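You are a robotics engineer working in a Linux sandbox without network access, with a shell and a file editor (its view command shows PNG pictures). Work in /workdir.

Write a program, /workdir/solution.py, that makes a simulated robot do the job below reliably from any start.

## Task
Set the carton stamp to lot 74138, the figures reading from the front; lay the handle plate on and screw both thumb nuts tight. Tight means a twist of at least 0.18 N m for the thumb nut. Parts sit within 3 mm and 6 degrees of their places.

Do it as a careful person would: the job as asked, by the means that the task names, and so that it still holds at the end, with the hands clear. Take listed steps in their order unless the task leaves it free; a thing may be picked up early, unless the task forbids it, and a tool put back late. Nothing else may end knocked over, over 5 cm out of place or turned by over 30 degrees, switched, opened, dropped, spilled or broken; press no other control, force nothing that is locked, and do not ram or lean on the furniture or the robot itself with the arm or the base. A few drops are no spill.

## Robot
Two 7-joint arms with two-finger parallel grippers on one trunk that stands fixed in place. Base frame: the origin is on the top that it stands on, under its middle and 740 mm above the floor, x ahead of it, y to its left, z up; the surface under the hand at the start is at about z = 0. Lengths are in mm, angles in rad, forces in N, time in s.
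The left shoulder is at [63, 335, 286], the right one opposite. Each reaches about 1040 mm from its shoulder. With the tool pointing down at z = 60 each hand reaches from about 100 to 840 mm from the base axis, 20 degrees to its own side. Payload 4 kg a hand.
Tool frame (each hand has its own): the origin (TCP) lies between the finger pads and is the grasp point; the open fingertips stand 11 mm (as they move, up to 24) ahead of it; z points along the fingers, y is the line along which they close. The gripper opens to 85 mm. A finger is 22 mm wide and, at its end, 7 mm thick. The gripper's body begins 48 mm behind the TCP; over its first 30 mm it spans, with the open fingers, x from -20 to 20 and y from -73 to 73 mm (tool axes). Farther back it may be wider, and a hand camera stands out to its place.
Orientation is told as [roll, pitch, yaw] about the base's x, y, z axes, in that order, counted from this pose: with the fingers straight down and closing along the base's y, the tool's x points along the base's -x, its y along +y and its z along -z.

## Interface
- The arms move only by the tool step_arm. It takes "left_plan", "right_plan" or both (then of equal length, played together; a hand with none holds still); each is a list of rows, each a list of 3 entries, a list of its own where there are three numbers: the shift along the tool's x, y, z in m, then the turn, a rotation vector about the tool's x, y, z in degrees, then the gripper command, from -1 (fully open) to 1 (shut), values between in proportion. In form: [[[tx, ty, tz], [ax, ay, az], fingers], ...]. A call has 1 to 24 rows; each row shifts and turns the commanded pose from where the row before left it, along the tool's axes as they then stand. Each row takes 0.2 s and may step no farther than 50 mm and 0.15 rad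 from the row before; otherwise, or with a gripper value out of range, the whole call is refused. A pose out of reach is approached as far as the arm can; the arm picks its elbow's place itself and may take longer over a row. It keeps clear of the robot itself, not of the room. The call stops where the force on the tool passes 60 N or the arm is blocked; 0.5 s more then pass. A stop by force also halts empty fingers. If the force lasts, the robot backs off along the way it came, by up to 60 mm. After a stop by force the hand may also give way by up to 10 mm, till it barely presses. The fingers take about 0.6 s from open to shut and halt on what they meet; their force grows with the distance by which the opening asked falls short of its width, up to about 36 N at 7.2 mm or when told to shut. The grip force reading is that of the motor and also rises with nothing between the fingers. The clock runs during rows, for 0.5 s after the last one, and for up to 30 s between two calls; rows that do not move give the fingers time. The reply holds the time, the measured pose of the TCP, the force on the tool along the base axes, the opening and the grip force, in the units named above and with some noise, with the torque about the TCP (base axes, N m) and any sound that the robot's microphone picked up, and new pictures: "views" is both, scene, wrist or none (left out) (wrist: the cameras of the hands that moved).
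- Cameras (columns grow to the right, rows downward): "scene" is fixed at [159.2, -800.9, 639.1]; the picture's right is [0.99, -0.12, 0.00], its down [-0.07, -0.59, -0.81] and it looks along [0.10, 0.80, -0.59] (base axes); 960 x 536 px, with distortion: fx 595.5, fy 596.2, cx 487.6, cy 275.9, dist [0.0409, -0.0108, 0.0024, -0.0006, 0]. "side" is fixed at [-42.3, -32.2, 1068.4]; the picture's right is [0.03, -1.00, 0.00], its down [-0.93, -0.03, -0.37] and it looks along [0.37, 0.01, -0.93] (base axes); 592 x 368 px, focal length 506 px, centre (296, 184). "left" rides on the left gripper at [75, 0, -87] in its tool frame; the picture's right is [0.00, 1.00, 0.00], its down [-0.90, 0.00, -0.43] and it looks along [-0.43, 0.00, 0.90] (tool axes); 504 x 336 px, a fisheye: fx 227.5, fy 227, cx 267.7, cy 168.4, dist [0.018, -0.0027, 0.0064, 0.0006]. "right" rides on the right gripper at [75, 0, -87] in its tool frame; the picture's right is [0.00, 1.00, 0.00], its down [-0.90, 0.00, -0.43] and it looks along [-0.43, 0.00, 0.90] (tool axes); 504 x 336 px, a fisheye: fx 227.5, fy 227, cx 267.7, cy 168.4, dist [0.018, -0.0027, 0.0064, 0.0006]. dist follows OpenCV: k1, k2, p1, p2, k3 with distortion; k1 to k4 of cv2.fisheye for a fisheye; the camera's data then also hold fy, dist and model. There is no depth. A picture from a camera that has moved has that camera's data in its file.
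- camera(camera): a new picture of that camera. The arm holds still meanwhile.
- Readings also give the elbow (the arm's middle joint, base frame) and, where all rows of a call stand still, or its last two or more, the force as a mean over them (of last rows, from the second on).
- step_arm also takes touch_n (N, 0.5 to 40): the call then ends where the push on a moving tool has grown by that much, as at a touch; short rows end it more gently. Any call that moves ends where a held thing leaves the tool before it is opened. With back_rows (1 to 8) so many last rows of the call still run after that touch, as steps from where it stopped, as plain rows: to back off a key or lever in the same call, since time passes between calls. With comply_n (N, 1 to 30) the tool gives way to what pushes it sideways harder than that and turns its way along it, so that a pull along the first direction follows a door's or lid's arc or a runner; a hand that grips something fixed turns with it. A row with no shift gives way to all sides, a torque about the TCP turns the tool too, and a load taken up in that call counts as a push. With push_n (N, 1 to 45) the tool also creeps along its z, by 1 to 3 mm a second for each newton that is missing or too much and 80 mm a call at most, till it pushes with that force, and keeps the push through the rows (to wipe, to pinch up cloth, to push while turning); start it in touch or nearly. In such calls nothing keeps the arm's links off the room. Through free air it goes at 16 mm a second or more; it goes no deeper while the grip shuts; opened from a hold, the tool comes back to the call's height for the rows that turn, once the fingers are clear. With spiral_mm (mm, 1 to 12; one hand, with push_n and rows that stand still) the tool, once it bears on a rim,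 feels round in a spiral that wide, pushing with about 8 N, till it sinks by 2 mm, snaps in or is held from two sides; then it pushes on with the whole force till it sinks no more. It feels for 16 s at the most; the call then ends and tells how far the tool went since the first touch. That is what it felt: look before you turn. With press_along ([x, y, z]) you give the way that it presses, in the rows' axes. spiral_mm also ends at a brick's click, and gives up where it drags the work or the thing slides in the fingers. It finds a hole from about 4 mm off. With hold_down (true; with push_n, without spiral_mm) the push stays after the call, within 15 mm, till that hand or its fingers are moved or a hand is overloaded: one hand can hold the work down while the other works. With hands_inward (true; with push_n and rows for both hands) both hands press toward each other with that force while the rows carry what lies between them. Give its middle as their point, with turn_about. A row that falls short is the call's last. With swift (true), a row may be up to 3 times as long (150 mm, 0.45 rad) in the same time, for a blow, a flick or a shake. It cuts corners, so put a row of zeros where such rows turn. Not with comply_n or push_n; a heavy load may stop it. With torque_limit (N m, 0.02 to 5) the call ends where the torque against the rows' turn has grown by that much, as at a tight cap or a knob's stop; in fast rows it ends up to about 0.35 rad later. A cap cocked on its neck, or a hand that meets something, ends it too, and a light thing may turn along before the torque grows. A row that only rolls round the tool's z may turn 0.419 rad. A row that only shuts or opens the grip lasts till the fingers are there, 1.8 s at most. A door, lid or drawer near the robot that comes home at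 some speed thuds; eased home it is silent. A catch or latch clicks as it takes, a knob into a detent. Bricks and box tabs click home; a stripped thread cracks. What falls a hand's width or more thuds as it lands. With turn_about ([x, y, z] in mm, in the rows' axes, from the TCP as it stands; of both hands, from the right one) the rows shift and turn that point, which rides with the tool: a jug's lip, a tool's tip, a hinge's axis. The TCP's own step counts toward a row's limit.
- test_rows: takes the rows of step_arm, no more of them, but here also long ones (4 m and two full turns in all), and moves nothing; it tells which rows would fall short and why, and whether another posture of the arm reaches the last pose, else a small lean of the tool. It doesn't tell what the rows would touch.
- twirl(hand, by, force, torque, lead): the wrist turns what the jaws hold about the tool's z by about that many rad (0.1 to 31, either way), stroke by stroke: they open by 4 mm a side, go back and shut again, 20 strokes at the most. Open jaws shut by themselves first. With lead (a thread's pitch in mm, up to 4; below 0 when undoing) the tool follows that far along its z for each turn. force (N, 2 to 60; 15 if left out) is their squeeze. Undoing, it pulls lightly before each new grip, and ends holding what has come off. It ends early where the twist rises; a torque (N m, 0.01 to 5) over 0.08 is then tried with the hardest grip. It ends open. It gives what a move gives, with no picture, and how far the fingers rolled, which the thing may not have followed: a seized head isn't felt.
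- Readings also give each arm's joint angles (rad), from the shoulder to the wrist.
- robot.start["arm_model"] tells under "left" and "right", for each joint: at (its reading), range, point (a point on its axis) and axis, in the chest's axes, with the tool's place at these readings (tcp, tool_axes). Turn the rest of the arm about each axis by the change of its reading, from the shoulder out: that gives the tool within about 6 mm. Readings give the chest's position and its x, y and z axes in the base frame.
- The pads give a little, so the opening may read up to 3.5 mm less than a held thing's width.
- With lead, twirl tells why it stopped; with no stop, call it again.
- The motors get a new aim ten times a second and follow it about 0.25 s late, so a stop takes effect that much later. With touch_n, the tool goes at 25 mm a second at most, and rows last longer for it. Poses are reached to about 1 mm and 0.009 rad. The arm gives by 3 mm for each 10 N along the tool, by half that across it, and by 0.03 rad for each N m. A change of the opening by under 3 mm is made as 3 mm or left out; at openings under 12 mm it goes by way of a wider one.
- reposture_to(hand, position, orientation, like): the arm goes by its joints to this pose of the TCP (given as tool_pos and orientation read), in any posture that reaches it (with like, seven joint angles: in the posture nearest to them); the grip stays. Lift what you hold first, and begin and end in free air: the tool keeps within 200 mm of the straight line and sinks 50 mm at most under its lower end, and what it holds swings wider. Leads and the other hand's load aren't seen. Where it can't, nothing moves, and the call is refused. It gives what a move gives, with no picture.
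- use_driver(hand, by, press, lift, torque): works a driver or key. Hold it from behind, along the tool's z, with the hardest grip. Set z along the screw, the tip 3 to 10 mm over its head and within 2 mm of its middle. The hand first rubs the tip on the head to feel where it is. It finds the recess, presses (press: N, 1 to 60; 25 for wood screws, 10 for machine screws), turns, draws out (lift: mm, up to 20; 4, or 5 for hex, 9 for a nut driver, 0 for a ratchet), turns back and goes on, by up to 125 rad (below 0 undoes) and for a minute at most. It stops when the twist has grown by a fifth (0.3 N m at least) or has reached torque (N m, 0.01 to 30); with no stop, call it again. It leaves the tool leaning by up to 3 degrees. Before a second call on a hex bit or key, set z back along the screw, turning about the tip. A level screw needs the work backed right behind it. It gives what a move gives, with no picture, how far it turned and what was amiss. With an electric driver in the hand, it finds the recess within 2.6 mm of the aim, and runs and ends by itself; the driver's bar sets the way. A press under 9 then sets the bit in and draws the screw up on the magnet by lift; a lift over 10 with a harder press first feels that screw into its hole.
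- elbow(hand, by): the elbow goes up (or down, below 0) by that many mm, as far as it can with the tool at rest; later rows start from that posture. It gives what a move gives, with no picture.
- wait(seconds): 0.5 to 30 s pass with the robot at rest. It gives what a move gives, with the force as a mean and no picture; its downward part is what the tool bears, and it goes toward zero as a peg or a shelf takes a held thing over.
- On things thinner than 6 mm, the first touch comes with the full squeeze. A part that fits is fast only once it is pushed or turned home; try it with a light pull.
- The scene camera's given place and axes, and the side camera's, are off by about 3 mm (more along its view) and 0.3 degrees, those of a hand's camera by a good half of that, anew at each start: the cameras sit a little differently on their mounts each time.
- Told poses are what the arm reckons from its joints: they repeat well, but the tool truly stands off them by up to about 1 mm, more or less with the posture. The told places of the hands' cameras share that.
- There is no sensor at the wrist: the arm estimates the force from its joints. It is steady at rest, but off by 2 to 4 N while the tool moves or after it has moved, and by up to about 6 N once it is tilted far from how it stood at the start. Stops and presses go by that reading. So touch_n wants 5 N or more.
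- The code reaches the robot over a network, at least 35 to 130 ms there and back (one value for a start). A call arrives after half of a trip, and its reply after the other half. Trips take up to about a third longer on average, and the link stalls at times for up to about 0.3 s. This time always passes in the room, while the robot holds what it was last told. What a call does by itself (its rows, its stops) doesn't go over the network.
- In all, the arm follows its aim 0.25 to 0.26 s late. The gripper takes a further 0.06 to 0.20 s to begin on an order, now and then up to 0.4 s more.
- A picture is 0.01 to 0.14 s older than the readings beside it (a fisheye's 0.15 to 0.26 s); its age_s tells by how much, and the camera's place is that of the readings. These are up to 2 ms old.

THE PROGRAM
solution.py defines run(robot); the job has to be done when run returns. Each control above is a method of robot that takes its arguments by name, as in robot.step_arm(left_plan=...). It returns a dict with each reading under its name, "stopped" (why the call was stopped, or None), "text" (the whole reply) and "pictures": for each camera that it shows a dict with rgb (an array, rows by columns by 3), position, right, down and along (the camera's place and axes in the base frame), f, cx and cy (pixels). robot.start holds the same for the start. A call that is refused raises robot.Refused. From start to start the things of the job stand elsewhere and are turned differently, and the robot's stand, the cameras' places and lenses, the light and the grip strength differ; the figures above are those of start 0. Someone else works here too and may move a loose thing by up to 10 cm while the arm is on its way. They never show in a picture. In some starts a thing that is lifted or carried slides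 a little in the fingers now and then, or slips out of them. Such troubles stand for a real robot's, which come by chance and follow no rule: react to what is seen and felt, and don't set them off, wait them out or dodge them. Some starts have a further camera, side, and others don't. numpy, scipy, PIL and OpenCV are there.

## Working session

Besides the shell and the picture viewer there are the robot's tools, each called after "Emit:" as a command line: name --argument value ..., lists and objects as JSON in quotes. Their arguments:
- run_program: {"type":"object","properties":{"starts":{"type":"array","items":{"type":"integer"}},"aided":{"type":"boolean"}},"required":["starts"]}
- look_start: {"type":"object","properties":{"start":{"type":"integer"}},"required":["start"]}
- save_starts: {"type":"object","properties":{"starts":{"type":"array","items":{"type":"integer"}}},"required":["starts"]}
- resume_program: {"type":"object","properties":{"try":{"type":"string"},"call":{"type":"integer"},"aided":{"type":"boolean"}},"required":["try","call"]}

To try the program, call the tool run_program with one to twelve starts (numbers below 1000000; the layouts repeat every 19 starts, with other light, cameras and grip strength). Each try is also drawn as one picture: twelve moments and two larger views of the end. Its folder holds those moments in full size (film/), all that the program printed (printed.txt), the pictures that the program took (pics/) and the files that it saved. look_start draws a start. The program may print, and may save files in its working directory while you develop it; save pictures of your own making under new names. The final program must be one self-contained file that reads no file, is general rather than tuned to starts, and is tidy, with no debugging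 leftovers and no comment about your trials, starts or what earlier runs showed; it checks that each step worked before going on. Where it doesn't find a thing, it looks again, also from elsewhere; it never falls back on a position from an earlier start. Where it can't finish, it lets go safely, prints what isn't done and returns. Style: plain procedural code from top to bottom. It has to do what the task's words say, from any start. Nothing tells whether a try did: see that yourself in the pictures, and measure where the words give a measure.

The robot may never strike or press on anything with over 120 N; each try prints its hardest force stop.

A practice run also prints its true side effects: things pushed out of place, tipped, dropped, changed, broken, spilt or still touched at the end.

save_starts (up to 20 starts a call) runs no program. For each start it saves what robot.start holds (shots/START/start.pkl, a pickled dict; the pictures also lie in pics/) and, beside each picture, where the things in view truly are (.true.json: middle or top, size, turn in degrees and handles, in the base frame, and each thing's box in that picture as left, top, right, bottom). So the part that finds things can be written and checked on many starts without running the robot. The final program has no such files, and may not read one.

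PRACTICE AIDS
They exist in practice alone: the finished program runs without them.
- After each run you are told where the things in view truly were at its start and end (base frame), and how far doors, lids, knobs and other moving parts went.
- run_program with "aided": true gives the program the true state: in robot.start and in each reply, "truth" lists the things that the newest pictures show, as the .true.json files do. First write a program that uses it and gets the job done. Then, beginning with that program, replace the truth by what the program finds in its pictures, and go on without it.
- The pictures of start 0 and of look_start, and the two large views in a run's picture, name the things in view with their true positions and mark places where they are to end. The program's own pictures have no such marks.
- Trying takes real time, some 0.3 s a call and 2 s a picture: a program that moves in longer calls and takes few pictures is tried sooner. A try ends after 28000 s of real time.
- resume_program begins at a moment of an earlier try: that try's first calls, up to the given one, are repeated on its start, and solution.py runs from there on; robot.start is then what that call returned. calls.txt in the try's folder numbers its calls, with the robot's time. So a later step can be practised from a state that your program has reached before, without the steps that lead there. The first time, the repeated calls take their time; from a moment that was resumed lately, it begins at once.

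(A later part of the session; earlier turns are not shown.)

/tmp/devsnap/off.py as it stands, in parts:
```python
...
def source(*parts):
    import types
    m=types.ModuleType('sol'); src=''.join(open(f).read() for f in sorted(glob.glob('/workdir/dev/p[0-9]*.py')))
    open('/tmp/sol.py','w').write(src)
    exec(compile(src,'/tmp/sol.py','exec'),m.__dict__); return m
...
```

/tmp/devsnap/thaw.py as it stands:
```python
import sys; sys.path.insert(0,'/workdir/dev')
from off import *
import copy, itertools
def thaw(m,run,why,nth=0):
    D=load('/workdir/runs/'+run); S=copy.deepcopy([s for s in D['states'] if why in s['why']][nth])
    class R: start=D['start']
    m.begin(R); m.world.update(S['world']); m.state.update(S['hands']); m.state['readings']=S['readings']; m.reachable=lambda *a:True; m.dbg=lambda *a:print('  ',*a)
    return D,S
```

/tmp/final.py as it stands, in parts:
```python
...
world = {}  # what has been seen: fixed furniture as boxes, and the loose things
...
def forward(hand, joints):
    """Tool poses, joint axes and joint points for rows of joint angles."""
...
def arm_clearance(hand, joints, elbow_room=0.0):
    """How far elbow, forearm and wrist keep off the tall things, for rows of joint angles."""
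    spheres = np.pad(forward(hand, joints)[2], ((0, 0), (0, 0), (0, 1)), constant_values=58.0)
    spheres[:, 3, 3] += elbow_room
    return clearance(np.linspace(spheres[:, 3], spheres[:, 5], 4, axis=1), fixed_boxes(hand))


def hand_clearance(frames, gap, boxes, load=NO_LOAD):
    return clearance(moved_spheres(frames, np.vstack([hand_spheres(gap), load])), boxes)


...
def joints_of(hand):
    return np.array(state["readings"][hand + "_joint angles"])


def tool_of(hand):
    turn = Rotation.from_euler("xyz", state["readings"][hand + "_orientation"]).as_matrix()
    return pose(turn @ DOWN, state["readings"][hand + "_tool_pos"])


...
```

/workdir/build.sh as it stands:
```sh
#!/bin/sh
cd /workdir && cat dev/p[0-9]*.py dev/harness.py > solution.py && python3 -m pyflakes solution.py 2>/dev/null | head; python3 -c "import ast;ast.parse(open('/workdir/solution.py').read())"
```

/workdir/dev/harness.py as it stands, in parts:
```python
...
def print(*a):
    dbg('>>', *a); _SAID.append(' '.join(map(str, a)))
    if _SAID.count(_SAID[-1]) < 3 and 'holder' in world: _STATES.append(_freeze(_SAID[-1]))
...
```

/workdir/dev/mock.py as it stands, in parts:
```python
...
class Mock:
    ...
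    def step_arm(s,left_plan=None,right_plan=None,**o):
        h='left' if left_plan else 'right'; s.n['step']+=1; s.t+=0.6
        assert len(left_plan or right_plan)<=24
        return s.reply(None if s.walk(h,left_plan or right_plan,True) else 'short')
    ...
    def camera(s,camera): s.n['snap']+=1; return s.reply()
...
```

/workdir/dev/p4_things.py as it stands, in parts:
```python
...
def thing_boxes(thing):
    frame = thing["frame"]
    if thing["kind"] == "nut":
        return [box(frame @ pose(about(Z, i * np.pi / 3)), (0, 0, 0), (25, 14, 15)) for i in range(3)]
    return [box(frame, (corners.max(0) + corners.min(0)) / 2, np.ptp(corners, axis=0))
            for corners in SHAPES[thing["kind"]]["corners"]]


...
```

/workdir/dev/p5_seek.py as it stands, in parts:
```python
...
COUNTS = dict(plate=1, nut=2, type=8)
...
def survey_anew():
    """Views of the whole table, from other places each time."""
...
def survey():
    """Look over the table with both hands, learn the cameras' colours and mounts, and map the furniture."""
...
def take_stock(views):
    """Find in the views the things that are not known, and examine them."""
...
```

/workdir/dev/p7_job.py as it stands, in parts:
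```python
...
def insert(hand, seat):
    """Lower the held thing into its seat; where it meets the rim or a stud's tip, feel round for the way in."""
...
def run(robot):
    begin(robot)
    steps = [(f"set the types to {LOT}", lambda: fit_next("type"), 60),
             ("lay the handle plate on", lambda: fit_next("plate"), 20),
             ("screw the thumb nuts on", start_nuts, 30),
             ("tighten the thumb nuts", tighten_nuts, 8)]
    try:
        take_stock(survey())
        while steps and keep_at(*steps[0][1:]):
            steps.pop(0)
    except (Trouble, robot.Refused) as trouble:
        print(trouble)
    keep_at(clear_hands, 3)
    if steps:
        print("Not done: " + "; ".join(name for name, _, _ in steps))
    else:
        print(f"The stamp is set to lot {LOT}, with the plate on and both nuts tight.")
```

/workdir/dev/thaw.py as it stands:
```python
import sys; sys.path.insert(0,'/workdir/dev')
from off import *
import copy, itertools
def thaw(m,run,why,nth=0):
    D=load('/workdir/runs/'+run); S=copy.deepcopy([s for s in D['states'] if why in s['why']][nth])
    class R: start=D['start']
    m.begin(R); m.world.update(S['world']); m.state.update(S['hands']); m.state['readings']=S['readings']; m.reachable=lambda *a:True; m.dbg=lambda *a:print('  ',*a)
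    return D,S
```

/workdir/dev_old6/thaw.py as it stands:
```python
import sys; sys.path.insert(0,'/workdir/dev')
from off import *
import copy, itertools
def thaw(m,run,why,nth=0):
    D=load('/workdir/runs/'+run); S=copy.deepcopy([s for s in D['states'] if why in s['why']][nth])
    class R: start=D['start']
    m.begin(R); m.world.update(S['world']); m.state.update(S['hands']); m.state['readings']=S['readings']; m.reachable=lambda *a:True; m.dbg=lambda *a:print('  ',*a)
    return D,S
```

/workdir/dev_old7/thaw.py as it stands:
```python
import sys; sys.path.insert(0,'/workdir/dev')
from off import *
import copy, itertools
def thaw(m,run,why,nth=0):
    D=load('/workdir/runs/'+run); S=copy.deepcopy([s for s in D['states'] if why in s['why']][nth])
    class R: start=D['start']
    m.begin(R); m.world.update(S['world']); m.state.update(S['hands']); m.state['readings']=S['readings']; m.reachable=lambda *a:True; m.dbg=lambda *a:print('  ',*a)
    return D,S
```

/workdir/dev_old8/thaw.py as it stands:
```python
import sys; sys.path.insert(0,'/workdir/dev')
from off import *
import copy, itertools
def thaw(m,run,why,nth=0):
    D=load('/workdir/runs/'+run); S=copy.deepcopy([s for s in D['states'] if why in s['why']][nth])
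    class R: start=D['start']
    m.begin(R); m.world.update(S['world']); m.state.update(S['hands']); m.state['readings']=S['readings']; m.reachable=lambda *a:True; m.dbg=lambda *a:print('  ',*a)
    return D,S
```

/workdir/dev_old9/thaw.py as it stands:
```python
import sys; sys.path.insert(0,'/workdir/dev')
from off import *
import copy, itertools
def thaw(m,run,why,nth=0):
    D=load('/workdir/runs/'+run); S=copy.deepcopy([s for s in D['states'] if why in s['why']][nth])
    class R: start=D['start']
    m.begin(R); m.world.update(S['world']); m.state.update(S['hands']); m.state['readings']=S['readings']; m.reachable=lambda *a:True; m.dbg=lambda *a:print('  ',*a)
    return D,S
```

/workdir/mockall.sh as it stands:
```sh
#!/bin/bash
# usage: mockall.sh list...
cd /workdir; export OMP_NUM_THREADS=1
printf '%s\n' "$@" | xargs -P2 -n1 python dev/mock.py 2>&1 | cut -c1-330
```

View /workdir/v1.png

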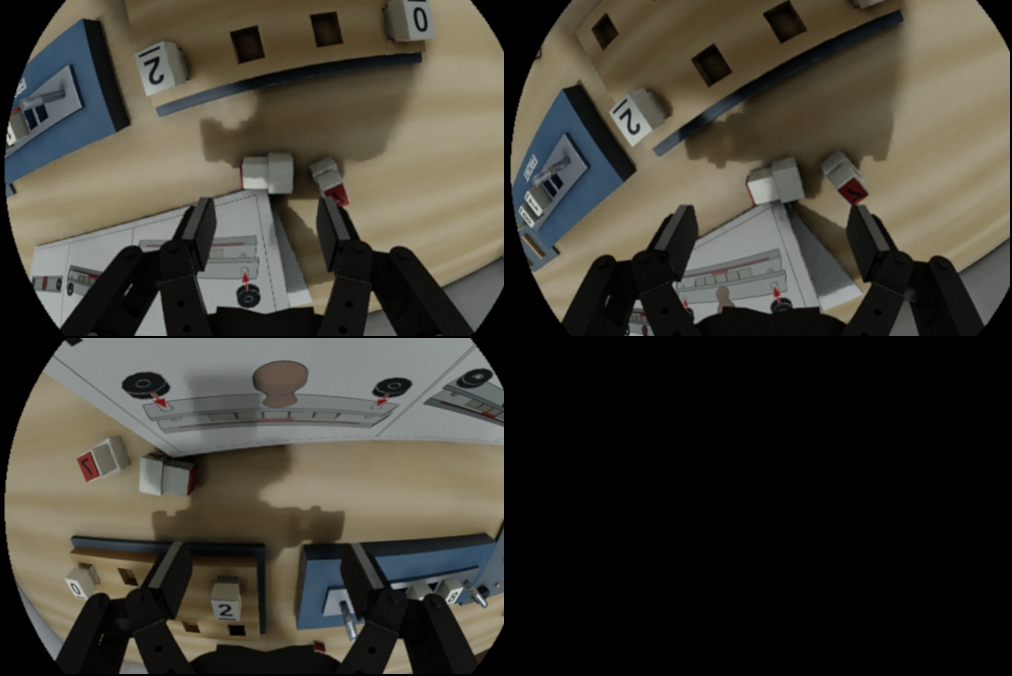

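```bash
cd /workdir; for n in 260 342 394; do grep -B7 -A6 "^   \[$n\]" runs/021_start101/debug.txt | cut -c1-420; echo; done; cat > /tmp/t34.py <<'E'
import sys; sys.path.insert(0,'dev')
from thaw import *
m=source(); D,S=thaw(m,'021_start101','met something')
print(S['readings']['text'])
tool=m.tool_of('right'); 
for name,bs in (('tall',m.world['tall']),('low',m.world['low']),('things',[p for t in m.world['things'] for p in m.thing_boxes(t)])):
    print(name,[round(float(m.hand_clearance(tool[None],59,[b])[0]),1) for b in bs])
print(m.arm_clearance('right',m.joints_of('right')[None]), m.forward('right',m.joints_of('right'))[2][0])
print([ (t['kind'],t['frame'][:3,3].round()) for t in m.world['things']])
E
python /tmp/t34.py
```

```text
figure 0 [0. 0. 0.]
staging type right 6.4 2.0 1 58.8 38.8 [220.   -80.     9.65] 90.0 [0. 0.]
   [254] t=369.6 step_arm r  p=[157.6, 65.8, 72.8] o=[-0.007, -0.002, -2.618] gap=59.1 g=0.0 F=[0.4, -1.1, -0.8]
   [256] t=374.8 step_arm r  p=[460.2, 150.1, 80.0] o=[0.002, 0.007, -0.232] gap=59.1 g=0.0 F=[0.2, -0.1, -1.8]
   [257] t=375.9 wait r {'seconds': 0.5} p=[460.0, 150.1, 80.4] o=[0.003, 0.007, -0.232] gap=59.1 g=0.1 F=[0.1, -0.1, -1.5]
    agree type [460.94 149.81   9.68] 90.0 [0.59 0.72]
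   [259] t=377.1 step_arm r  p=[459.8, 149.9, 68.5] o=[0.002, 0.007, -0.232] gap=59.1 g=0.1 F=[0.1, -2.2, -1.6]
   [260] t=379.0 step_arm r {'touch_n': 10} p=[461.7, 150.7, 51.3] o=[0.011, 0.0, -0.232] gap=59.1 g=0.5 F=[1.3, -1.5, -0.2] stopped in row 2 (right hand): the force on the tool changed by as much as was asked; the commanded pose now lies on the row's line, as far along as the tool got
>> the fingers met something on their way down to the type
   [261] t=380.6 wait r {'seconds': 1} p=[461.1, 150.1, 51.9] o=[0.007, 0.0, -0.232] gap=59.1 g=0.1 F=[1.4, -1.1, -0.7]
   [262] t=381.4 step_arm r  p=[461.1, 150.0, 51.9] o=[0.007, 0.0, -0.232] gap=59.1 g=0.1 F=[1.2, -1.0, -0.7]
   [263] t=382.7 step_arm r  p=[460.7, 149.7, 100.7] o=[0.007, 0.0, -0.232] gap=59.1 g=0.1 F=[0.4, -0.4, -2.0]
   [264] t=384.0 step_arm r  p=[460.7, 150.0, 100.8] o=[0.007, 0.0, -0.232] gap=85.1 g=0.0 F=[0.4, -0.4, -1.6]
   [266] t=385.5 step_arm r  p=[455.1, 152.0, 72.4] o=[-0.007, -0.002, -0.525] gap=85.1 g=0.0 F=[1.2, -1.3, -1.1]

figure 3 [0.91 0.78 1.13]
staging type right 6.9 3.3 1 58.8 38.8 [220.    40.     9.65] 90.0 [0. 0.]
   [336] t=479.2 step_arm r  p=[213.2, -51.1, 83.0] o=[0.004, 0.0, -0.525] gap=59.1 g=0.1 F=[0.7, -1.5, -1.2]
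   [338] t=482.7 step_arm r  p=[457.3, 151.9, 81.0] o=[0.0, 0.004, -0.227] gap=59.1 g=0.1 F=[0.6, -1.1, -1.5]
   [339] t=484.0 wait r {'seconds': 0.5} p=[457.4, 151.8, 81.3] o=[0.0, 0.004, -0.227] gap=59.1 g=0.1 F=[0.6, -1.1, -1.5]
    agree type [460.97 149.8    9.71] 90.0 [0.61 0.73]
   [341] t=485.1 step_arm r  p=[457.0, 151.5, 69.5] o=[0.0, 0.004, -0.227] gap=59.1 g=0.0 F=[0.1, -0.6, -0.9]
   [342] t=487.1 step_arm r {'touch_n': 10} p=[457.9, 152.3, 51.3] o=[0.009, -0.005, -0.236] gap=59.1 g=0.1 F=[-0.1, -0.7, -0.4] stopped in row 2 (right hand): the force on the tool changed by as much as was asked; the commanded pose now lies on the row's line, as far along as the tool got
>> the fingers met something on their way down to the type
   [343] t=488.7 wait r {'seconds': 1} p=[457.1, 151.3, 51.1] o=[-0.002, 0.0, -0.236] gap=59.1 g=0.0 F=[0.0, -1.5, -0.5]
   [344] t=489.5 step_arm r  p=[457.1, 151.3, 51.2] o=[-0.002, 0.0, -0.236] gap=59.1 g=0.1 F=[0.0, -1.5, -0.5]
   [345] t=490.7 step_arm r  p=[457.3, 151.0, 101.4] o=[0.0, 0.0, -0.236] gap=59.1 g=0.1 F=[0.1, -1.8, -0.4]
   [346] t=492.1 step_arm r  p=[457.5, 151.1, 100.7] o=[0.0, 0.0, -0.236] gap=85.1 g=0.2 F=[-0.2, -1.5, 0.1]
   [348] t=493.3 step_arm r  p=[454.9, 148.4, 71.5] o=[-0.005, 0.004, 0.003] gap=85.1 g=0.1 F=[-0.9, -1.4, -1.8]

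figure 3 [0.94 0.82 1.05]
staging type right 7.2 3.8 1 58.8 38.8 [220.    20.     9.65] 90.0 [0. 0.]
   [388] t=544.7 step_arm r  p=[416.5, -119.2, 98.6] o=[-0.003, -0.005, -1.567] gap=59.1 g=0.1 F=[-0.1, 0.1, -1.4]
   [390] t=547.6 step_arm r  p=[460.5, 149.8, 83.3] o=[-0.009, 0.005, -0.227] gap=59.1 g=0.1 F=[-0.2, -2.2, -1.9]
   [391] t=548.8 wait r {'seconds': 0.5} p=[460.4, 149.4, 83.6] o=[-0.007, 0.003, -0.23] gap=59.1 g=0.0 F=[0.1, -1.7, -1.6]
    agree type [461.09 149.8    9.7 ] 90.0 [0.64 0.67]
   [393] t=550.6 step_arm r  p=[460.9, 149.3, 72.0] o=[-0.007, 0.003, -0.23] gap=59.1 g=0.1 F=[0.5, -1.6, -1.6]
   [394] t=552.7 step_arm r {'touch_n': 10} p=[461.2, 149.9, 48.9] o=[0.009, 0.002, -0.238] gap=59.1 g=0.1 F=[0.1, -2.0, -2.5] stopped in row 2 (right hand): the force on the tool changed by as much as was asked; the commanded pose now lies on the row's line, as far along as the tool got
>> the fingers met something on their way down to the type
   [395] t=554.3 wait r {'seconds': 1} p=[461.3, 150.4, 50.1] o=[-0.003, -0.004, -0.237] gap=59.1 g=0.0 F=[-0.2, -2.1, -1.3]
   [396] t=555.1 step_arm r  p=[461.3, 150.4, 50.2] o=[-0.003, -0.004, -0.239] gap=59.1 g=0.1 F=[-0.2, -2.2, -1.3]
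   [397] t=556.3 step_arm r  p=[460.8, 150.7, 99.8] o=[-0.003, -0.002, -0.237] gap=59.1 g=0.1 F=[0.5, -1.5, -2.3]
   [398] t=557.7 step_arm r  p=[461.0, 150.9, 99.7] o=[-0.003, -0.004, -0.237] gap=85.1 g=0.2 F=[0.8, -1.5, -1.5]
   [400] t=559.0 step_arm r  p=[455.8, 153.5, 72.5] o=[-0.009, -0.011, -0.524] gap=85.1 g=0.0 F=[0.5, -1.6, -1.1]

time: 379.0
left_tool_pos: [443.4, 328.9, 858.3]
left_orientation: [-1.293, 0.068, 1.59]
left_contact_force: [2.4, 0.6, -1.6]
left_ft_torque: [0.12, -0.28, -0.39]
left_finger_gap: 85.1
left_grasp_force: 0.1
left_joint angles: [-0.003, -0.253, -0.002, 0.906, -0.002, 1.194, 1.501]
left_elbow: [-44.9, 334.9, 693.0]
right_tool_pos: [461.7, 150.7, 51.3]
right_orientation: [0.011, 0.0, -0.232]
right_contact_force: [1.3, -1.5, -0.2]
right_ft_torque: [0.01, 0.17, -0.06]
right_finger_gap: 59.1
right_grasp_force: 0.5
right_joint angles: [0.754, 1.007, -0.262, 1.098, 0.25, 1.056, 1.89]
right_elbow: [321.9, -91.0, 512.1]
right joints allow a turn about the tool's z of: [5.585, -1.396]
chest position: [0.0, 0.2, 285.8]
chest axes: [[1.0, 0.0, 0.0], [0.0, 1.0, 0.0], [0.0, 0.0, 1.0]]
stopped in row 2 (right hand): the force on the tool changed by as much as was asked; the commanded pose now lies on the row's line, as far along as the tool got
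tall [20.0, 30.0, 30.0, 30.0]
low [30.0, 30.0, 30.0, 30.0, 30.0, 30.0, 30.0, 30.0, 30.0, 30.0, 30.0, 30.0]
things [30.0, 30.0, 30.0, 30.0, 30.0, 30.0, 30.0, 30.0, 30.0, 30.0, 30.0, 30.0, 30.0, 30.0, 30.0, 30.0, 30.0, 30.0, 17.2, 17.9, 17.3, 30.0, 30.0, 30.0, 30.0, 30.0, 30.0, 30.0, 30.0, 30.0]
[30.] [[  60.13 -329.78  157.5 ]
 [  63.83 -333.72  285.8 ]
 [ 197.76 -216.56  398.27]
 [ 322.46  -90.91  512.05]
 [ 412.9    68.57  412.69]
 [ 461.27  147.76  361.48]
 [ 461.62  149.48  193.99]]
[('plate', array([ 255., -481.,   16.])), ('nut', array([ 333., -362.,   16.])), ('nut', array([ 295., -237.,   16.])), ('type', array([368., 260.,  31.])), ('type', array([368., 110.,  31.])), ('type', array([298., 210.,  31.])), ('type', array([461., 150.,  10.])), ('type', array([ 349., -111.,   27.])), ('type', array([348., -69.,  27.])), ('type', array([219.,  20.,  10.]))]
```

```bash
cd /workdir; cat > solution.py <<'E'
def run(robot):
    g = 1 - 2 * 58.8 / 85
    z = robot.start["right_tool_pos"][2]
    print(robot.start["right_tool_pos"])
    for i in range(4):
        if z - 31 < 2: break
        n = 2 if z - 31 > 20 else 1
        r = robot.step_arm(right_plan=[[[0, 0, (z - 31) / n / 1000], [0, 0, 0], g]] * n, touch_n=10)
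        print(r["right_tool_pos"], r["right_contact_force"], r["right_ft_torque"], r["stopped"])
        z = r["right_tool_pos"][2]
    robot.camera(camera="side")
E
sed -n 255,262p runs/021_start101/calls.txt | cut -c1-250
```

```text
255 369.8 s test_rows
256 374.8 s step_arm
257 375.9 s wait
258 376.0 s camera
259 377.1 s step_arm
260 379.0 s step_arm
261 380.6 s wait
262 381.4 s step_arm
```

```bash
cd /workdir; sed -i '/camera="side"/d' solution.py; cat /tmp/mock_a.txt
```

```text
(no output)
```

Emit:
resume_program --try "021_start101" --call 259

```text
start 101: the program ran to its end; ended at 382 s after 3 calls; force stops 0; side effects: stamp type is still touched; picture: runs/022_start101/film.png
truly, at the start (base frame, mm): figure seven type middle [478.0, 196.0, 20.0], turned -77.0 degrees; figure four type middle [461.0, 150.0, 10.0], turned 76.0 degrees; figure one type middle [298.0, 260.0, 31.0], turned -90.0 degrees; figure three type middle [223.0, 270.0, 10.0], turned -34.0 degrees; figure eight type middle [298.0, 110.0, 31.0], turned -90.0 degrees; handle plate middle [255.0, -480.0, 15.0], turned -179.0 degrees; thumb nut middle [333.0, -362.0, 16.0], turned -145.0 degrees; thumb nut middle [294.0, -237.0, 16.0], turned -171.0 degrees; stamp leaflet middle [589.0, -54.0, 133.0], turned -85.0 degrees; type holder middle [348.0, -70.0, 41.0], turned -90.0 degrees; figure zero type middle [368.0, 260.0, 31.0], turned -90.0 degrees; setting cradle middle [348.0, -70.0, 12.0], turned -90.0 degrees; figure five type middle [298.0, 210.0, 31.0], turned -90.0 degrees; figure two type middle [368.0, 110.0, 31.0], turned -90.0 degrees; type rack middle [333.0, 185.0, 11.0], turned -90.0 degrees; stamp parts board middle [338.0, -321.0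, 9.0], turned -91.0 degrees
truly, at the end (base frame, mm): figure seven type middle [479.0, 202.0, 20.0], turned -77.0 degrees; figure four type middle [461.0, 150.0, 10.0], turned 76.0 degrees; figure one type middle [348.0, -69.0, 27.0], turned -90.0 degrees; figure three type middle [219.0, 20.0, 10.0], turned -30.0 degrees; figure eight type middle [349.0, -111.0, 27.0], turned -90.0 degrees; handle plate middle [255.0, -480.0, 15.0], turned -179.0 degrees; thumb nut middle [333.0, -362.0, 16.0], turned -145.0 degrees; thumb nut middle [294.0, -237.0, 16.0], turned -171.0 degrees; figure two type middle [368.0, 110.0, 31.0], turned -90.0 degrees; type rack middle [333.0, 185.0, 11.0], turned -90.0 degrees; figure zero type middle [368.0, 260.0, 31.0], turned -90.0 degrees; figure five type middle [298.0, 210.0, 31.0], turned -90.0 degrees; stamp leaflet middle [589.0, -54.0, 133.0], turned -85.0 degrees; type holder middle [348.0, -69.0, 41.0], turned -90.0 degrees; setting cradle middle [348.0, -70.0, 12.0], turned -90.0 degrees
[459.8, 149.8, 68.3]
[460.4, 150.9, 51.1] [1.1, -1.5, -0.5] [0.01, 0.17, -0.06] stopped in row 2 (right hand): the force on the tool changed by as much as was asked; the commanded pose now lies on the row's line, as far along as the tool got
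[460.1, 150.7, 50.5] [0.6, -0.5, -0.1] [-0.05, 0.03, -0.08] stopped in row 2 (right hand): the force on the tool changed by as much as was asked; the commanded pose now lies on the row's line, as far along as the tool got
[460.1, 150.2, 31.0] [0.6, -0.4, 0.0] [0.0, 0.05, 0.3] None
```

```bash
cd /workdir; grep -n "^stock\|near\|>>" runs/021_start101/debug.txt | head -60 | cut -c1-200; echo; grep -n "^stock\|near\|>>" runs/018_start101/debug.txt | head -30 | cut -c1-200; cat runs/020_start2001/printed.txt; cat /tmp/mock_a.txt
```

```text
32:stock plate [ 255.31 -481.19   16.  ] 90 None 1.04 True
39:stock nut [ 332.76 -361.72   15.53] 0 None 2.17 True
46:stock nut [ 294.77 -236.98   15.52] 0 None 2.14 True
54:stock type [368.02 260.21  30.63] 0 0 1.2 True
60:stock type [297.82 110.07  30.6 ] 0 8 1.17 True
67:stock type [222.95 270.31   9.66] 90 None 1.17 True
71:stock type [367.78 110.23  30.57] 0 2 1.13 True
77:stock type [297.89 260.22  30.63] 0 1 1.04 True
83:stock type [297.96 210.09  30.58] 0 5 1.04 True
89:stock type [460.94 149.94   9.67] 90 None 0.96 True
114:  near [347.68 -71.43  26.5 ] 0.5397108023308324
115:  near [ 385.13 -168.96   40.35] 0.41762775
116:stock type [ 385.13 -168.96   40.35] 139 None 0.67 False
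131:  near [ 580.59 -278.24   19.4 ] 0.35843579825445554
132:stock type [ 580.59 -278.24   19.4 ] 0 None 0.61 False
157:  near [348.59 -47.91  26.5 ] 0.5174068823404161
158:stock type [348.59 -47.91  26.5 ] 0 None 0.6 False
261:>> the fingers met something on their way down to the type
313:>> the right hand did not get where it was sent (stopped in row 7 (right hand): the held thing left the tool; the commanded pose is now the measured one)
322:  near [217.53 -54.33  19.4 ] 1.0709631887832045
337:>> the fingers met something on their way down to the type
391:>> the fingers met something on their way down to the type
467:>> the left hand did not get where it was sent (stopped in row 13 (left hand): the held thing left the tool; the commanded pose is now the measured one)
476:  near [262.08  37.68  19.4 ] 1.11861703351726
518:>> a type is missing; looking over the table again
544:stock type [368.   110.08  30.62] 0 2 1.11 True
552:stock type [297.77 210.17  30.61] 0 5 1.1 True
558:stock type [367.94 260.26  30.61] 0 0 1.03 True
564:stock type [480.69 201.8   19.39] 180 None 0.88 True
576:>> the right hand cannot bring the type where it is wanted
581:>> the right hand cannot bring the type where it is wanted
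699:>> the type is no longer where it was
706:>> no hand can take the type where it lies
817:  near [220.46  79.2    9.65] 1.2379101789397777
1529:>> The stamp is set to lot 74138, with the plate on and both nuts tight.

30:stock plate [ 255.62 -481.18   16.  ] 90 None 1.06 True
37:stock nut [ 333.   -361.86   15.52] 0 None 2.16 True
44:stock nut [ 294.83 -236.96   15.51] 0 None 2.09 True
53:stock type [223.12 270.25  10.29] 91 None 1.19 True
59:stock type [367.85 260.3   30.62] 0 0 1.18 True
67:stock type [367.99 110.23  30.61] 0 2 1.15 True
79:stock type [297.74 110.21  30.62] 0 8 1.13 True
83:stock type [297.78 260.36  30.58] 0 1 1.04 True
96:stock type [459.72 152.56  13.33] 72 None 1.02 True
101:stock type [297.89 210.37  30.58] 0 5 1.01 True
136:  near [346.02 -70.97  26.51] 0.6102520906931284
157:  near [345.62 -92.11  26.5 ] 0.5824804709509195
158:stock type [345.62 -92.11  26.5 ] 0 None 0.65 False
196:  near [347.2 -71.6  26.5] 0.5888756634690292
197:  near [348.03  17.74  37.52] 0.3907473968826818
198:stock type [348.03  17.74  37.52] 33 None 0.59 False
206:stock type [477.14 196.16  19.4 ] 180 None 0.57 True
280:>> the type is no longer where it was
314:  near [211.32 348.66   9.65] 1.1258807321404913
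616:>> the right hand did not get where it was sent (stopped in row 3 (right hand): the held thing left the tool; the commanded pose is now the measured one)
625:  near [ 257.29 -495.38   20.15] 0.9563128018528256
884:>> The stamp is set to lot 74138, with the plate on and both nuts tight.
the fingers met something on their way down to the type
the fingers met something on their way down to the type
the fingers met something on their way down to the type
a type is missing; looking over the table again
The stamp is set to lot 74138, with the plate on and both nuts tight.
6 ran done 8 sim1023 cpu45 sw13 
3 ran done 8 sim964 cpu49 sw13 
8 ran done 8 sim831 cpu31 sw2 
1 ran done 8 sim995 cpu47 sw23 
```

```bash
cd /workdir; for r in runs/017* runs/018* runs/021*; do echo -n "$r "; awk '/^(staging|direct)/{exit} /^stock.*True/{n++} /^stock.*False/{f++} END{print n, f+0}' $r/debug.txt; done; sed -n 560,604p runs/021_start101/debug.txt | cut -c1-220
```

```text
runs/017_start0 11 0
runs/017_start1 11 0
runs/017_start12 11 0
runs/017_start15 11 0
runs/017_start18 11 0
runs/017_start2 11 0
runs/018_start101 11 2
runs/018_start102 11 0
runs/018_start103 11 0
runs/018_start104 11 0
runs/018_start105 11 0
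runs/018_start106 11 0
runs/021_start101 10 3
runs/021_start102 11 0
runs/021_start103 11 0
runs/021_start104 11 0
runs/021_start105 11 0
runs/021_start106 11 0
   [580] t=799.5 wait r {'seconds': 0.5} p=[420.9, 158.0, 81.4] o=[-0.002, 0.002, 2.618] gap=85.1 g=0.0 F=[0.5, -1.2, -1.5]
    agree type [480.69 201.8   19.39] 180.0 [0.54 0.17]
    agree type [480.69 201.8   19.39] 180.0 [ 0.49 -0.01]
figure 0 [0. 0. 0.]
stock type [480.69 201.8   19.39] 180 None 0.88 True
staging type right 7.5 3.5 1 35.2 15.2 [220.   -80.    12.85] 90.0 [45. 45.]
   [582] t=804.7 step_arm r  p=[420.9, 158.0, 81.4] o=[-0.002, 0.002, 2.618] gap=35.6 g=0.1 F=[0.4, -1.2, -1.4]
   [584] t=807.3 step_arm r  p=[461.7, 196.8, 94.4] o=[0.002, 0.785, -2.864] gap=35.6 g=0.1 F=[0.5, -0.8, -1.6]
   [585] t=808.4 wait r {'seconds': 0.5} p=[461.8, 196.7, 94.3] o=[0.002, 0.784, -2.868] gap=35.6 g=0.0 F=[0.1, -0.6, -1.7]
    agree type [480.38 201.68  19.38] 180.0 [0.62 0.06]
   [587] t=809.5 step_arm r  p=[461.4, 196.7, 82.7] o=[0.002, 0.785, -2.876] gap=35.6 g=0.0 F=[0.2, 0.7, -1.3]
   [588] t=811.6 step_arm r {'touch_n': 10} p=[461.4, 196.4, 44.3] o=[0.001, 0.783, -2.876] gap=35.6 g=0.0 F=[-1.2, -0.4, 0.0]
   [589] t=812.9 step_arm r  p=[461.4, 196.2, 44.1] o=[0.001, 0.783, -2.876] gap=16.1 g=29.5 F=[-1.1, -0.5, 0.1]
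   [590] t=814.0 step_arm r  p=[461.5, 195.7, 94.0] o=[0.002, 0.784, -2.875] gap=16.1 g=29.4 F=[-0.5, -2.2, -1.3]
   [591] t=815.2 wait r {'seconds': 0.5} p=[461.6, 195.9, 93.8] o=[0.001, 0.784, -2.876] gap=16.1 g=30.3 F=[-0.4, -2.1, -1.0]
  in hand type [ 0.6  -0.01  3.37] [ 0.    8.42 -0.  ] 0.6 0.3 [483.34 201.79  66.94]
>> the right hand cannot bring the type where it is wanted
   [593] t=817.2 wait r {'seconds': 1} p=[461.6, 196.0, 93.8] o=[0.001, 0.784, -2.876] gap=16.1 g=29.5 F=[-0.5, -2.1, -1.1]
   [594] t=818.1 step_arm r  p=[461.3, 196.4, 130.1] o=[0.0, 0.784, -2.876] gap=16.1 g=29.5 F=[0.0, -0.9, -1.6]
   [595] t=819.2 wait r {'seconds': 0.5} p=[461.4, 196.2, 129.8] o=[0.001, 0.784, -2.876] gap=16.1 g=29.8 F=[0.0, -0.7, -1.6]
  in hand type [ 0.06 -0.    0.  ] [ 0.   -0.02 -0.  ] 0.62 0.62 [483.19 202.1  102.98]
>> the right hand cannot bring the type where it is wanted
   [597] t=824.1 step_arm r {'touch_n': 6} p=[461.9, 197.0, 43.9] o=[-0.002, 0.787, -2.88] gap=16.1 g=30.0 F=[-0.6, -1.1, 0.2] stopped in row 20 (right hand): the force on the tool changed by as much as was asked; the co
   [598] t=825.3 step_arm r  p=[461.9, 197.0, 43.8] o=[-0.002, 0.787, -2.88] gap=28.8 g=0.1 F=[-0.5, -1.1, -0.6]
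   [599] t=826.5 step_arm r  p=[461.6, 196.0, 93.7] o=[-0.002, 0.785, -2.878] gap=28.8 g=0.0 F=[-0.6, -0.1, -1.4]
   [600] t=827.9 step_arm r  p=[461.9, 196.3, 93.7] o=[-0.002, 0.787, -2.88] gap=85.1 g=0.0 F=[-0.7, -0.2, -1.3]
   [602] t=830.2 step_arm r  p=[423.3, 247.2, 79.2] o=[-0.002, 0.002, -2.615] gap=85.1 g=0.1 F=[-0.2, -0.9, -0.8]
   [603] t=831.4 wait r {'seconds': 0.5} p=[423.0, 247.2, 78.9] o=[-0.002, 0.002, -2.615] gap=85.1 g=0.2 F=[-0.1, -1.0, -0.7]
   [606] t=834.5 step_arm r  p=[423.8, 157.1, 78.9] o=[-0.002, 0.0, 2.618] gap=85.1 g=0.1 F=[-1.1, -1.2, -0.8]
   [607] t=835.6 wait r {'seconds': 0.5} p=[423.8, 157.1, 78.4] o=[-0.002, 0.002, 2.62] gap=85.1 g=0.0 F=[-1.2, -1.2, -0.8]
    agree type [481.67 202.05  19.39] 180.0 [0.55 0.1 ]
    agree type [481.67 202.05  19.39] 180.0 [0.49 0.01]
figure 0 [0. 0. 0.]
staging type right 7.6 4.0 1 35.2 15.2 [ 220.   -100.     12.85] 90.0 [45. 45.]
   [609] t=841.6 step_arm r  p=[423.8, 157.2, 78.5] o=[-0.002, 0.002, 2.62] gap=35.6 g=0.0 F=[-1.3, -1.1, -0.8]
   [611] t=845.5 step_arm r  p=[462.5, 196.1, 94.1] o=[0.0, 0.789, -2.878] gap=35.6 g=0.1 F=[0.5, -0.2, -1.9]
   [612] t=846.7 wait r {'seconds': 0.5} p=[462.6, 195.8, 94.3] o=[0.0, 0.787, -2.878] gap=35.6 g=0.0 F=[0.7, 0.1, -1.9]
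    agree type [481.36 202.1   19.38] 180.0 [0.59 0.12]
   [614] t=847.8 step_arm r  p=[462.4, 195.5, 82.4] o=[-0.003, 0.789, -2.863] gap=35.6 g=0.1 F=[-0.3, -0.1, -1.3]
   [615] t=849.9 step_arm r {'touch_n': 10} p=[462.8, 196.6, 43.9] o=[0.003, 0.78, -2.857] gap=35.6 g=0.1 F=[-0.7, -0.6, -0.2]
   [616] t=851.1 step_arm r  p=[462.8, 196.7, 44.0] o=[0.003, 0.78, -2.857] gap=16.1 g=30.4 F=[-0.9, -0.6, 0.1]
   [617] t=852.3 step_arm r  p=[462.6, 197.0, 94.2] o=[0.005, 0.779, -2.857] gap=16.1 g=29.6 F=[-0.8, 0.3, -2.0]
   [618] t=853.4 wait r {'seconds': 0.5} p=[462.7, 197.1, 94.2] o=[0.003, 0.78, -2.857] gap=16.1 g=29.6 F=[-0.9, 0.2, -1.7]
  in hand type [-2.62 -0.    0.49] [-0.   -7.82  0.  ] 0.54 0.33 [479.85 202.02  67.49]
   [621] t=858.4 step_arm r  p=[220.3, -77.5, 59.4] o=[0.0, -0.647, -1.567] gap=16.1 g=30.2 F=[-1.4, -2.8, -0.9]
```

```bash
cd /workdir; python - <<'E'
p='dev/p7_job.py'; s=open(p).read()
s=s.replace('''        take_stock(survey())
        while''','''        take_stock(survey())
        if len(world["things"]) < sum(COUNTS.values()):
            take_stock(survey_anew())
        while''')
open(p,'w').write(s)
E
./mockall.sh 6 0 4 5 7 9 10 11; ./build.sh
```

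```text
6 ran done 8 sim1023 cpu55 sw13 
0 ran done 8 sim990 cpu56 sw17 
4 ran done 8 sim1015 cpu60 sw21 
5 ran done 8 sim1003 cpu65 sw26 
9 ran done 8 sim875 cpu37 sw16 no hand can take the type where it lies | HIT-1.4@[206. 288.  52.] | slid x14
7 ran done 8 sim936 cpu52 sw18 
10 ran done 8 sim924 cpu37 sw19 
11 ran done 8 sim847 cpu33 sw14 
```

Emit:
run_program --starts '[107,108,109,110,111,112]' --aided true

```text
start 107: the program ran to its end; ended at 1434 s after 751 calls; force stops 0; side effects: none; picture: runs/023_start107/film.png
truly, at the start (base frame, mm): figure seven type middle [334.0, 238.0, 10.0], turned 135.0 degrees; figure four type middle [311.0, 159.0, 20.0], turned -49.0 degrees; figure one type middle [302.0, 350.0, 20.0], turned -14.0 degrees; figure three type middle [179.0, 407.0, 13.0], turned 2.0 degrees; figure eight type middle [198.0, 160.0, 31.0], turned -90.0 degrees; handle plate middle [197.0, -403.0, 40.0], turned -69.0 degrees; thumb nut middle [266.0, -196.0, 13.0], turned -106.0 degrees; thumb nut middle [319.0, -260.0, 16.0], turned 108.0 degrees; stamp leaflet middle [478.0, 88.0, 133.0], turned -82.0 degrees; type holder middle [248.0, -20.0, 41.0], turned -90.0 degrees; setting cradle middle [248.0, -20.0, 12.0], turned -90.0 degrees; figure two type middle [268.0, 160.0, 31.0], turned -90.0 degrees; type rack middle [233.0, 235.0, 11.0], turned -90.0 degrees; figure zero type middle [268.0, 310.0, 31.0], turned -90.0 degrees; figure five type middle [198.0, 260.0, 31.0], turned -90.0 degrees; stamp parts board middle [241.0, -305.0, 9.0], turned -95.0 degrees
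truly, at the end (base frame, mm): figure seven type middle [248.0, 23.0, 26.0], turned -90.0 degrees; figure four type middle [248.0, 1.0, 26.0], turned -90.0 degrees; figure one type middle [248.0, -20.0, 26.0], turned -90.0 degrees; figure three type middle [248.0, -41.0, 26.0], turned -90.0 degrees; figure eight type middle [248.0, -62.0, 26.0], turned -90.0 degrees; handle plate middle [248.0, -19.0, 78.0], turned 90.0 degrees; thumb nut middle [248.0, -100.0, 61.0], turned -156.0 degrees; thumb nut middle [249.0, 60.0, 61.0], turned 53.0 degrees
real 2077 cpu 194 MB 440 | the type is no longer where it was | The stamp is set to lot 74138, with the plate on and both nuts tight.

start 108: the program ran to its end; ended at 1171 s after 608 calls; force stops 0; side effects: none; picture: runs/023_start108/film.png
truly, at the start (base frame, mm): figure seven type middle [318.0, 310.0, 31.0], turned -90.0 degrees; figure four type middle [318.0, 260.0, 31.0], turned -90.0 degrees; figure one type middle [191.0, 393.0, 10.0], turned 169.0 degrees; figure three type middle [248.0, 260.0, 31.0], turned -90.0 degrees; figure eight type middle [169.0, 182.0, 10.0], turned 170.0 degrees; handle plate middle [338.0, -341.0, 48.0], turned -110.0 degrees; thumb nut middle [262.0, -232.0, 16.0], turned -102.0 degrees; thumb nut middle [241.0, -279.0, 16.0], turned -156.0 degrees; type holder middle [298.0, 30.0, 41.0], turned -90.0 degrees; stamp leaflet middle [552.0, 91.0, 133.0], turned -88.0 degrees; setting cradle middle [298.0, 30.0, 12.0], turned -90.0 degrees; figure two type middle [318.0, 210.0, 31.0], turned -90.0 degrees; figure zero type middle [318.0, 360.0, 31.0], turned -90.0 degrees; figure five type middle [248.0, 310.0, 31.0], turned -90.0 degrees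; type rack middle [283.0, 285.0, 11.0], turned -90.0 degrees; stamp parts board middle [309.0, -261.0, 9.0], turned -99.0 degrees
truly, at the end (base frame, mm): figure seven type middle [298.0, 73.0, 26.0], turned -90.0 degrees; figure four type middle [298.0, 52.0, 26.0], turned -90.0 degrees; figure one type middle [298.0, 31.0, 26.0], turned -91.0 degrees; figure three type middle [298.0, 10.0, 26.0], turned -91.0 degrees; figure eight type middle [297.0, -11.0, 26.0], turned -90.0 degrees; handle plate middle [298.0, 31.0, 78.0], turned -90.0 degrees; thumb nut middle [297.0, -49.0, 61.0], turned -100.0 degrees; thumb nut middle [299.0, 111.0, 61.0], turned 114.0 degrees
real 1774 cpu 148 MB 571 | The stamp is set to lot 74138, with the plate on and both nuts tight.

start 109: the program ran to its end; ended at 1331 s after 632 calls; force stops 0; side effects: none; picture: runs/023_start109/film.png
truly, at the start (base frame, mm): figure seven type middle [368.0, 160.0, 31.0], turned -90.0 degrees; figure four type middle [327.0, 21.0, 20.0], turned -85.0 degrees; figure one type middle [402.0, 325.0, 20.0], turned -179.0 degrees; figure three type middle [298.0, 110.0, 31.0], turned -90.0 degrees; figure eight type middle [213.0, 209.0, 10.0], turned 4.0 degrees; handle plate middle [302.0, -343.0, 40.0], turned -173.0 degrees; thumb nut middle [428.0, -283.0, 8.0], turned 117.0 degrees; thumb nut middle [254.0, -436.0, 10.0], turned -41.0 degrees; stamp leaflet middle [588.0, -7.0, 133.0], turned -82.0 degrees; type holder middle [348.0, -120.0, 41.0], turned -90.0 degrees; setting cradle middle [348.0, -120.0, 12.0], turned -90.0 degrees; figure zero type middle [368.0, 210.0, 31.0], turned -90.0 degrees; figure two type middle [368.0, 60.0, 31.0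], turned -90.0 degrees; figure five type middle [298.0, 160.0, 31.0], turned -90.0 degrees; type rack middle [333.0, 135.0, 11.0], turned -90.0 degrees; stamp parts board middle [342.0, -417.0, 9.0], turned -98.0 degrees
truly, at the end (base frame, mm): figure seven type middle [348.0, -77.0, 27.0], turned -90.0 degrees; figure four type middle [348.0, -98.0, 27.0], turned -91.0 degrees; figure one type middle [348.0, -119.0, 27.0], turned -91.0 degrees; figure three type middle [348.0, -140.0, 26.0], turned -91.0 degrees; figure eight type middle [348.0, -161.0, 26.0], turned -91.0 degrees; handle plate middle [348.0, -119.0, 78.0], turned -91.0 degrees; thumb nut middle [349.0, -39.0, 62.0], turned 112.0 degrees; thumb nut middle [348.0, -199.0, 61.0], turned 12.0 degrees
real 2046 cpu 146 MB 489 | The stamp is set to lot 74138, with the plate on and both nuts tight.

start 110: the program ran to its end; ended at 1444 s after 691 calls; force stops 0; side effects: none; picture: runs/023_start110/film.png
truly, at the start (base frame, mm): figure seven type middle [215.0, -37.0, 19.0], turned -90.0 degrees; figure four type middle [268.0, 60.0, 31.0], turned -90.0 degrees; figure one type middle [181.0, 221.0, 10.0], turned -60.0 degrees; figure three type middle [198.0, 60.0, 31.0], turned -90.0 degrees; figure eight type middle [198.0, 10.0, 31.0], turned -90.0 degrees; handle plate middle [310.0, -545.0, 46.0], turned 115.0 degrees; thumb nut middle [287.0, -374.0, 16.0], turned -107.0 degrees; thumb nut middle [149.0, -507.0, 8.0], turned -13.0 degrees; stamp leaflet middle [468.0, -62.0, 133.0], turned -87.0 degrees; stamp parts board middle [259.0, -446.0, 9.0], turned -98.0 degrees; figure two type middle [268.0, 10.0, 31.0], turned -90.0 degrees; figure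 zero type middle [268.0, 160.0, 31.0], turned -90.0 degrees; type rack middle [233.0, 85.0, 11.0], turned -90.0 degrees; type holder middle [248.0, -170.0, 41.0], turned -90.0 degrees; setting cradle middle [248.0, -170.0, 12.0], turned -90.0 degrees; figure five type middle [198.0, 110.0, 31.0], turned -90.0 degrees
truly, at the end (base frame, mm): figure seven type middle [249.0, -128.0, 26.0], turned -90.0 degrees; figure four type middle [249.0, -149.0, 26.0], turned -90.0 degrees; figure one type middle [248.0, -170.0, 26.0], turned -91.0 degrees; figure three type middle [248.0, -191.0, 26.0], turned -91.0 degrees; figure eight type middle [248.0, -212.0, 26.0], turned -90.0 degrees; handle plate middle [248.0, -170.0, 78.0], turned 90.0 degrees; thumb nut middle [249.0, -90.0, 61.0], turned 138.0 degrees; thumb nut middle [248.0, -250.0, 61.0], turned -25.0 degrees
real 2221 cpu 174 MB 676 | The stamp is set to lot 74138, with the plate on and both nuts tight.

start 111: the program ran to its end; ended at 1712 s after 602 calls; force stops 0; side effects: none; picture: runs/023_start111/film.png
truly, at the start (base frame, mm): figure seven type middle [268.0, 260.0, 31.0], turned -90.0 degrees; figure four type middle [353.0, 191.0, 10.0], turned 174.0 degrees; figure one type middle [198.0, 310.0, 31.0], turned -90.0 degrees; figure three type middle [198.0, 210.0, 31.0], turned -90.0 degrees; figure eight type middle [198.0, 160.0, 31.0], turned -90.0 degrees; handle plate middle [280.0, -265.0, 50.0], turned -81.0 degrees; thumb nut middle [186.0, -271.0, 16.0], turned 26.0 degrees; thumb nut middle [206.0, -349.0, 16.0], turned -42.0 degrees; stamp leaflet middle [505.0, 57.0, 133.0], turned -94.0 degrees; type holder middle [248.0, -20.0, 41.0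], turned -90.0 degrees; figure two type middle [268.0, 160.0, 31.0], turned -90.0 degrees; setting cradle middle [248.0, -20.0, 12.0], turned -90.0 degrees; figure zero type middle [268.0, 310.0, 31.0], turned -90.0 degrees; type rack middle [233.0, 235.0, 11.0], turned -90.0 degrees; figure five type middle [198.0, 260.0, 31.0], turned -90.0 degrees; stamp parts board middle [246.0, -271.0, 9.0], turned -81.0 degrees
truly, at the end (base frame, mm): figure seven type middle [248.0, 22.0, 26.0], turned -91.0 degrees; figure four type middle [248.0, 1.0, 26.0], turned -90.0 degrees; figure one type middle [248.0, -19.0, 26.0], turned -91.0 degrees; figure three type middle [248.0, -40.0, 26.0], turned -90.0 degrees; figure eight type middle [248.0, -61.0, 26.0], turned -91.0 degrees; handle plate middle [248.0, -20.0, 78.0], turned -91.0 degrees; thumb nut middle [249.0, 61.0, 61.0], turned -80.0 degrees; thumb nut middle [247.0, -99.0, 61.0], turned -10.0 degrees
real 2606 cpu 143 MB 472 | the left hand did not get where it was sent (stopped in row 3 (left hand): the held thing left the tool; the commanded pose is now the measured one) | The stamp is set to lot 74138, with the plate on and both nuts tight.

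start 112: the program ran to its end; ended at 1315 s after 596 calls; force stops 0; side effects: none; picture: runs/023_start112/film.png
truly, at the start (base frame, mm): figure seven type middle [373.0, 319.0, 31.0], turned -95.0 degrees; figure four type middle [443.0, 274.0, 10.0], turned 147.0 degrees; figure one type middle [308.0, 376.0, 31.0], turned -95.0 degrees; figure three type middle [299.0, 276.0, 31.0], turned -95.0 degrees; figure eight type middle [294.0, 226.0, 31.0], turned -95.0 degrees; handle plate middle [392.0, -307.0, 50.0], turned -91.0 degrees; thumb nut middle [348.0, -168.0, 16.0], turned -95.0 degrees; thumb nut middle [414.0, -163.0, 16.0], turned 162.0 degrees; type holder middle [348.0, 30.0, 41.0], turned -90.0 degrees; setting cradle middle [348.0, 30.0, 12.0], turned -90.0 degrees; stamp leaflet middle [573.0, 137.0, 133.0], turned -86.0 degrees; figure zero type middle [378.0, 369.0, 31.0], turned -95.0 degrees; figure two type middle [364.0, 220.0, 31.0], turned -95.0 degrees; figure five type middle [303.0, 326.0, 31.0], turned -95.0 degrees; stamp parts board middle [341.0, -261.0, 9.0], turned -93.0 degrees; type rack middle [336.0, 298.0, 11.0], turned -95.0 degrees
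truly, at the end (base frame, mm): figure seven type middle [348.0, 72.0, 26.0], turned -90.0 degrees; figure four type middle [348.0, 51.0, 26.0], turned -90.0 degrees; figure one type middle [348.0, 30.0, 26.0], turned -90.0 degrees; figure three type middle [348.0, 9.0, 26.0], turned -90.0 degrees; figure eight type middle [348.0, -12.0, 26.0], turned -90.0 degrees; handle plate middle [348.0, 29.0, 78.0], turned -90.0 degrees; thumb nut middle [349.0, 110.0, 61.0], turned 155.0 degrees; thumb nut middle [347.0, -50.0, 61.0], turned 168.0 degrees
real 2037 cpu 167 MB 487 | the type is no longer where it was | The stamp is set to lot 74138, with the plate on and both nuts tight.
```

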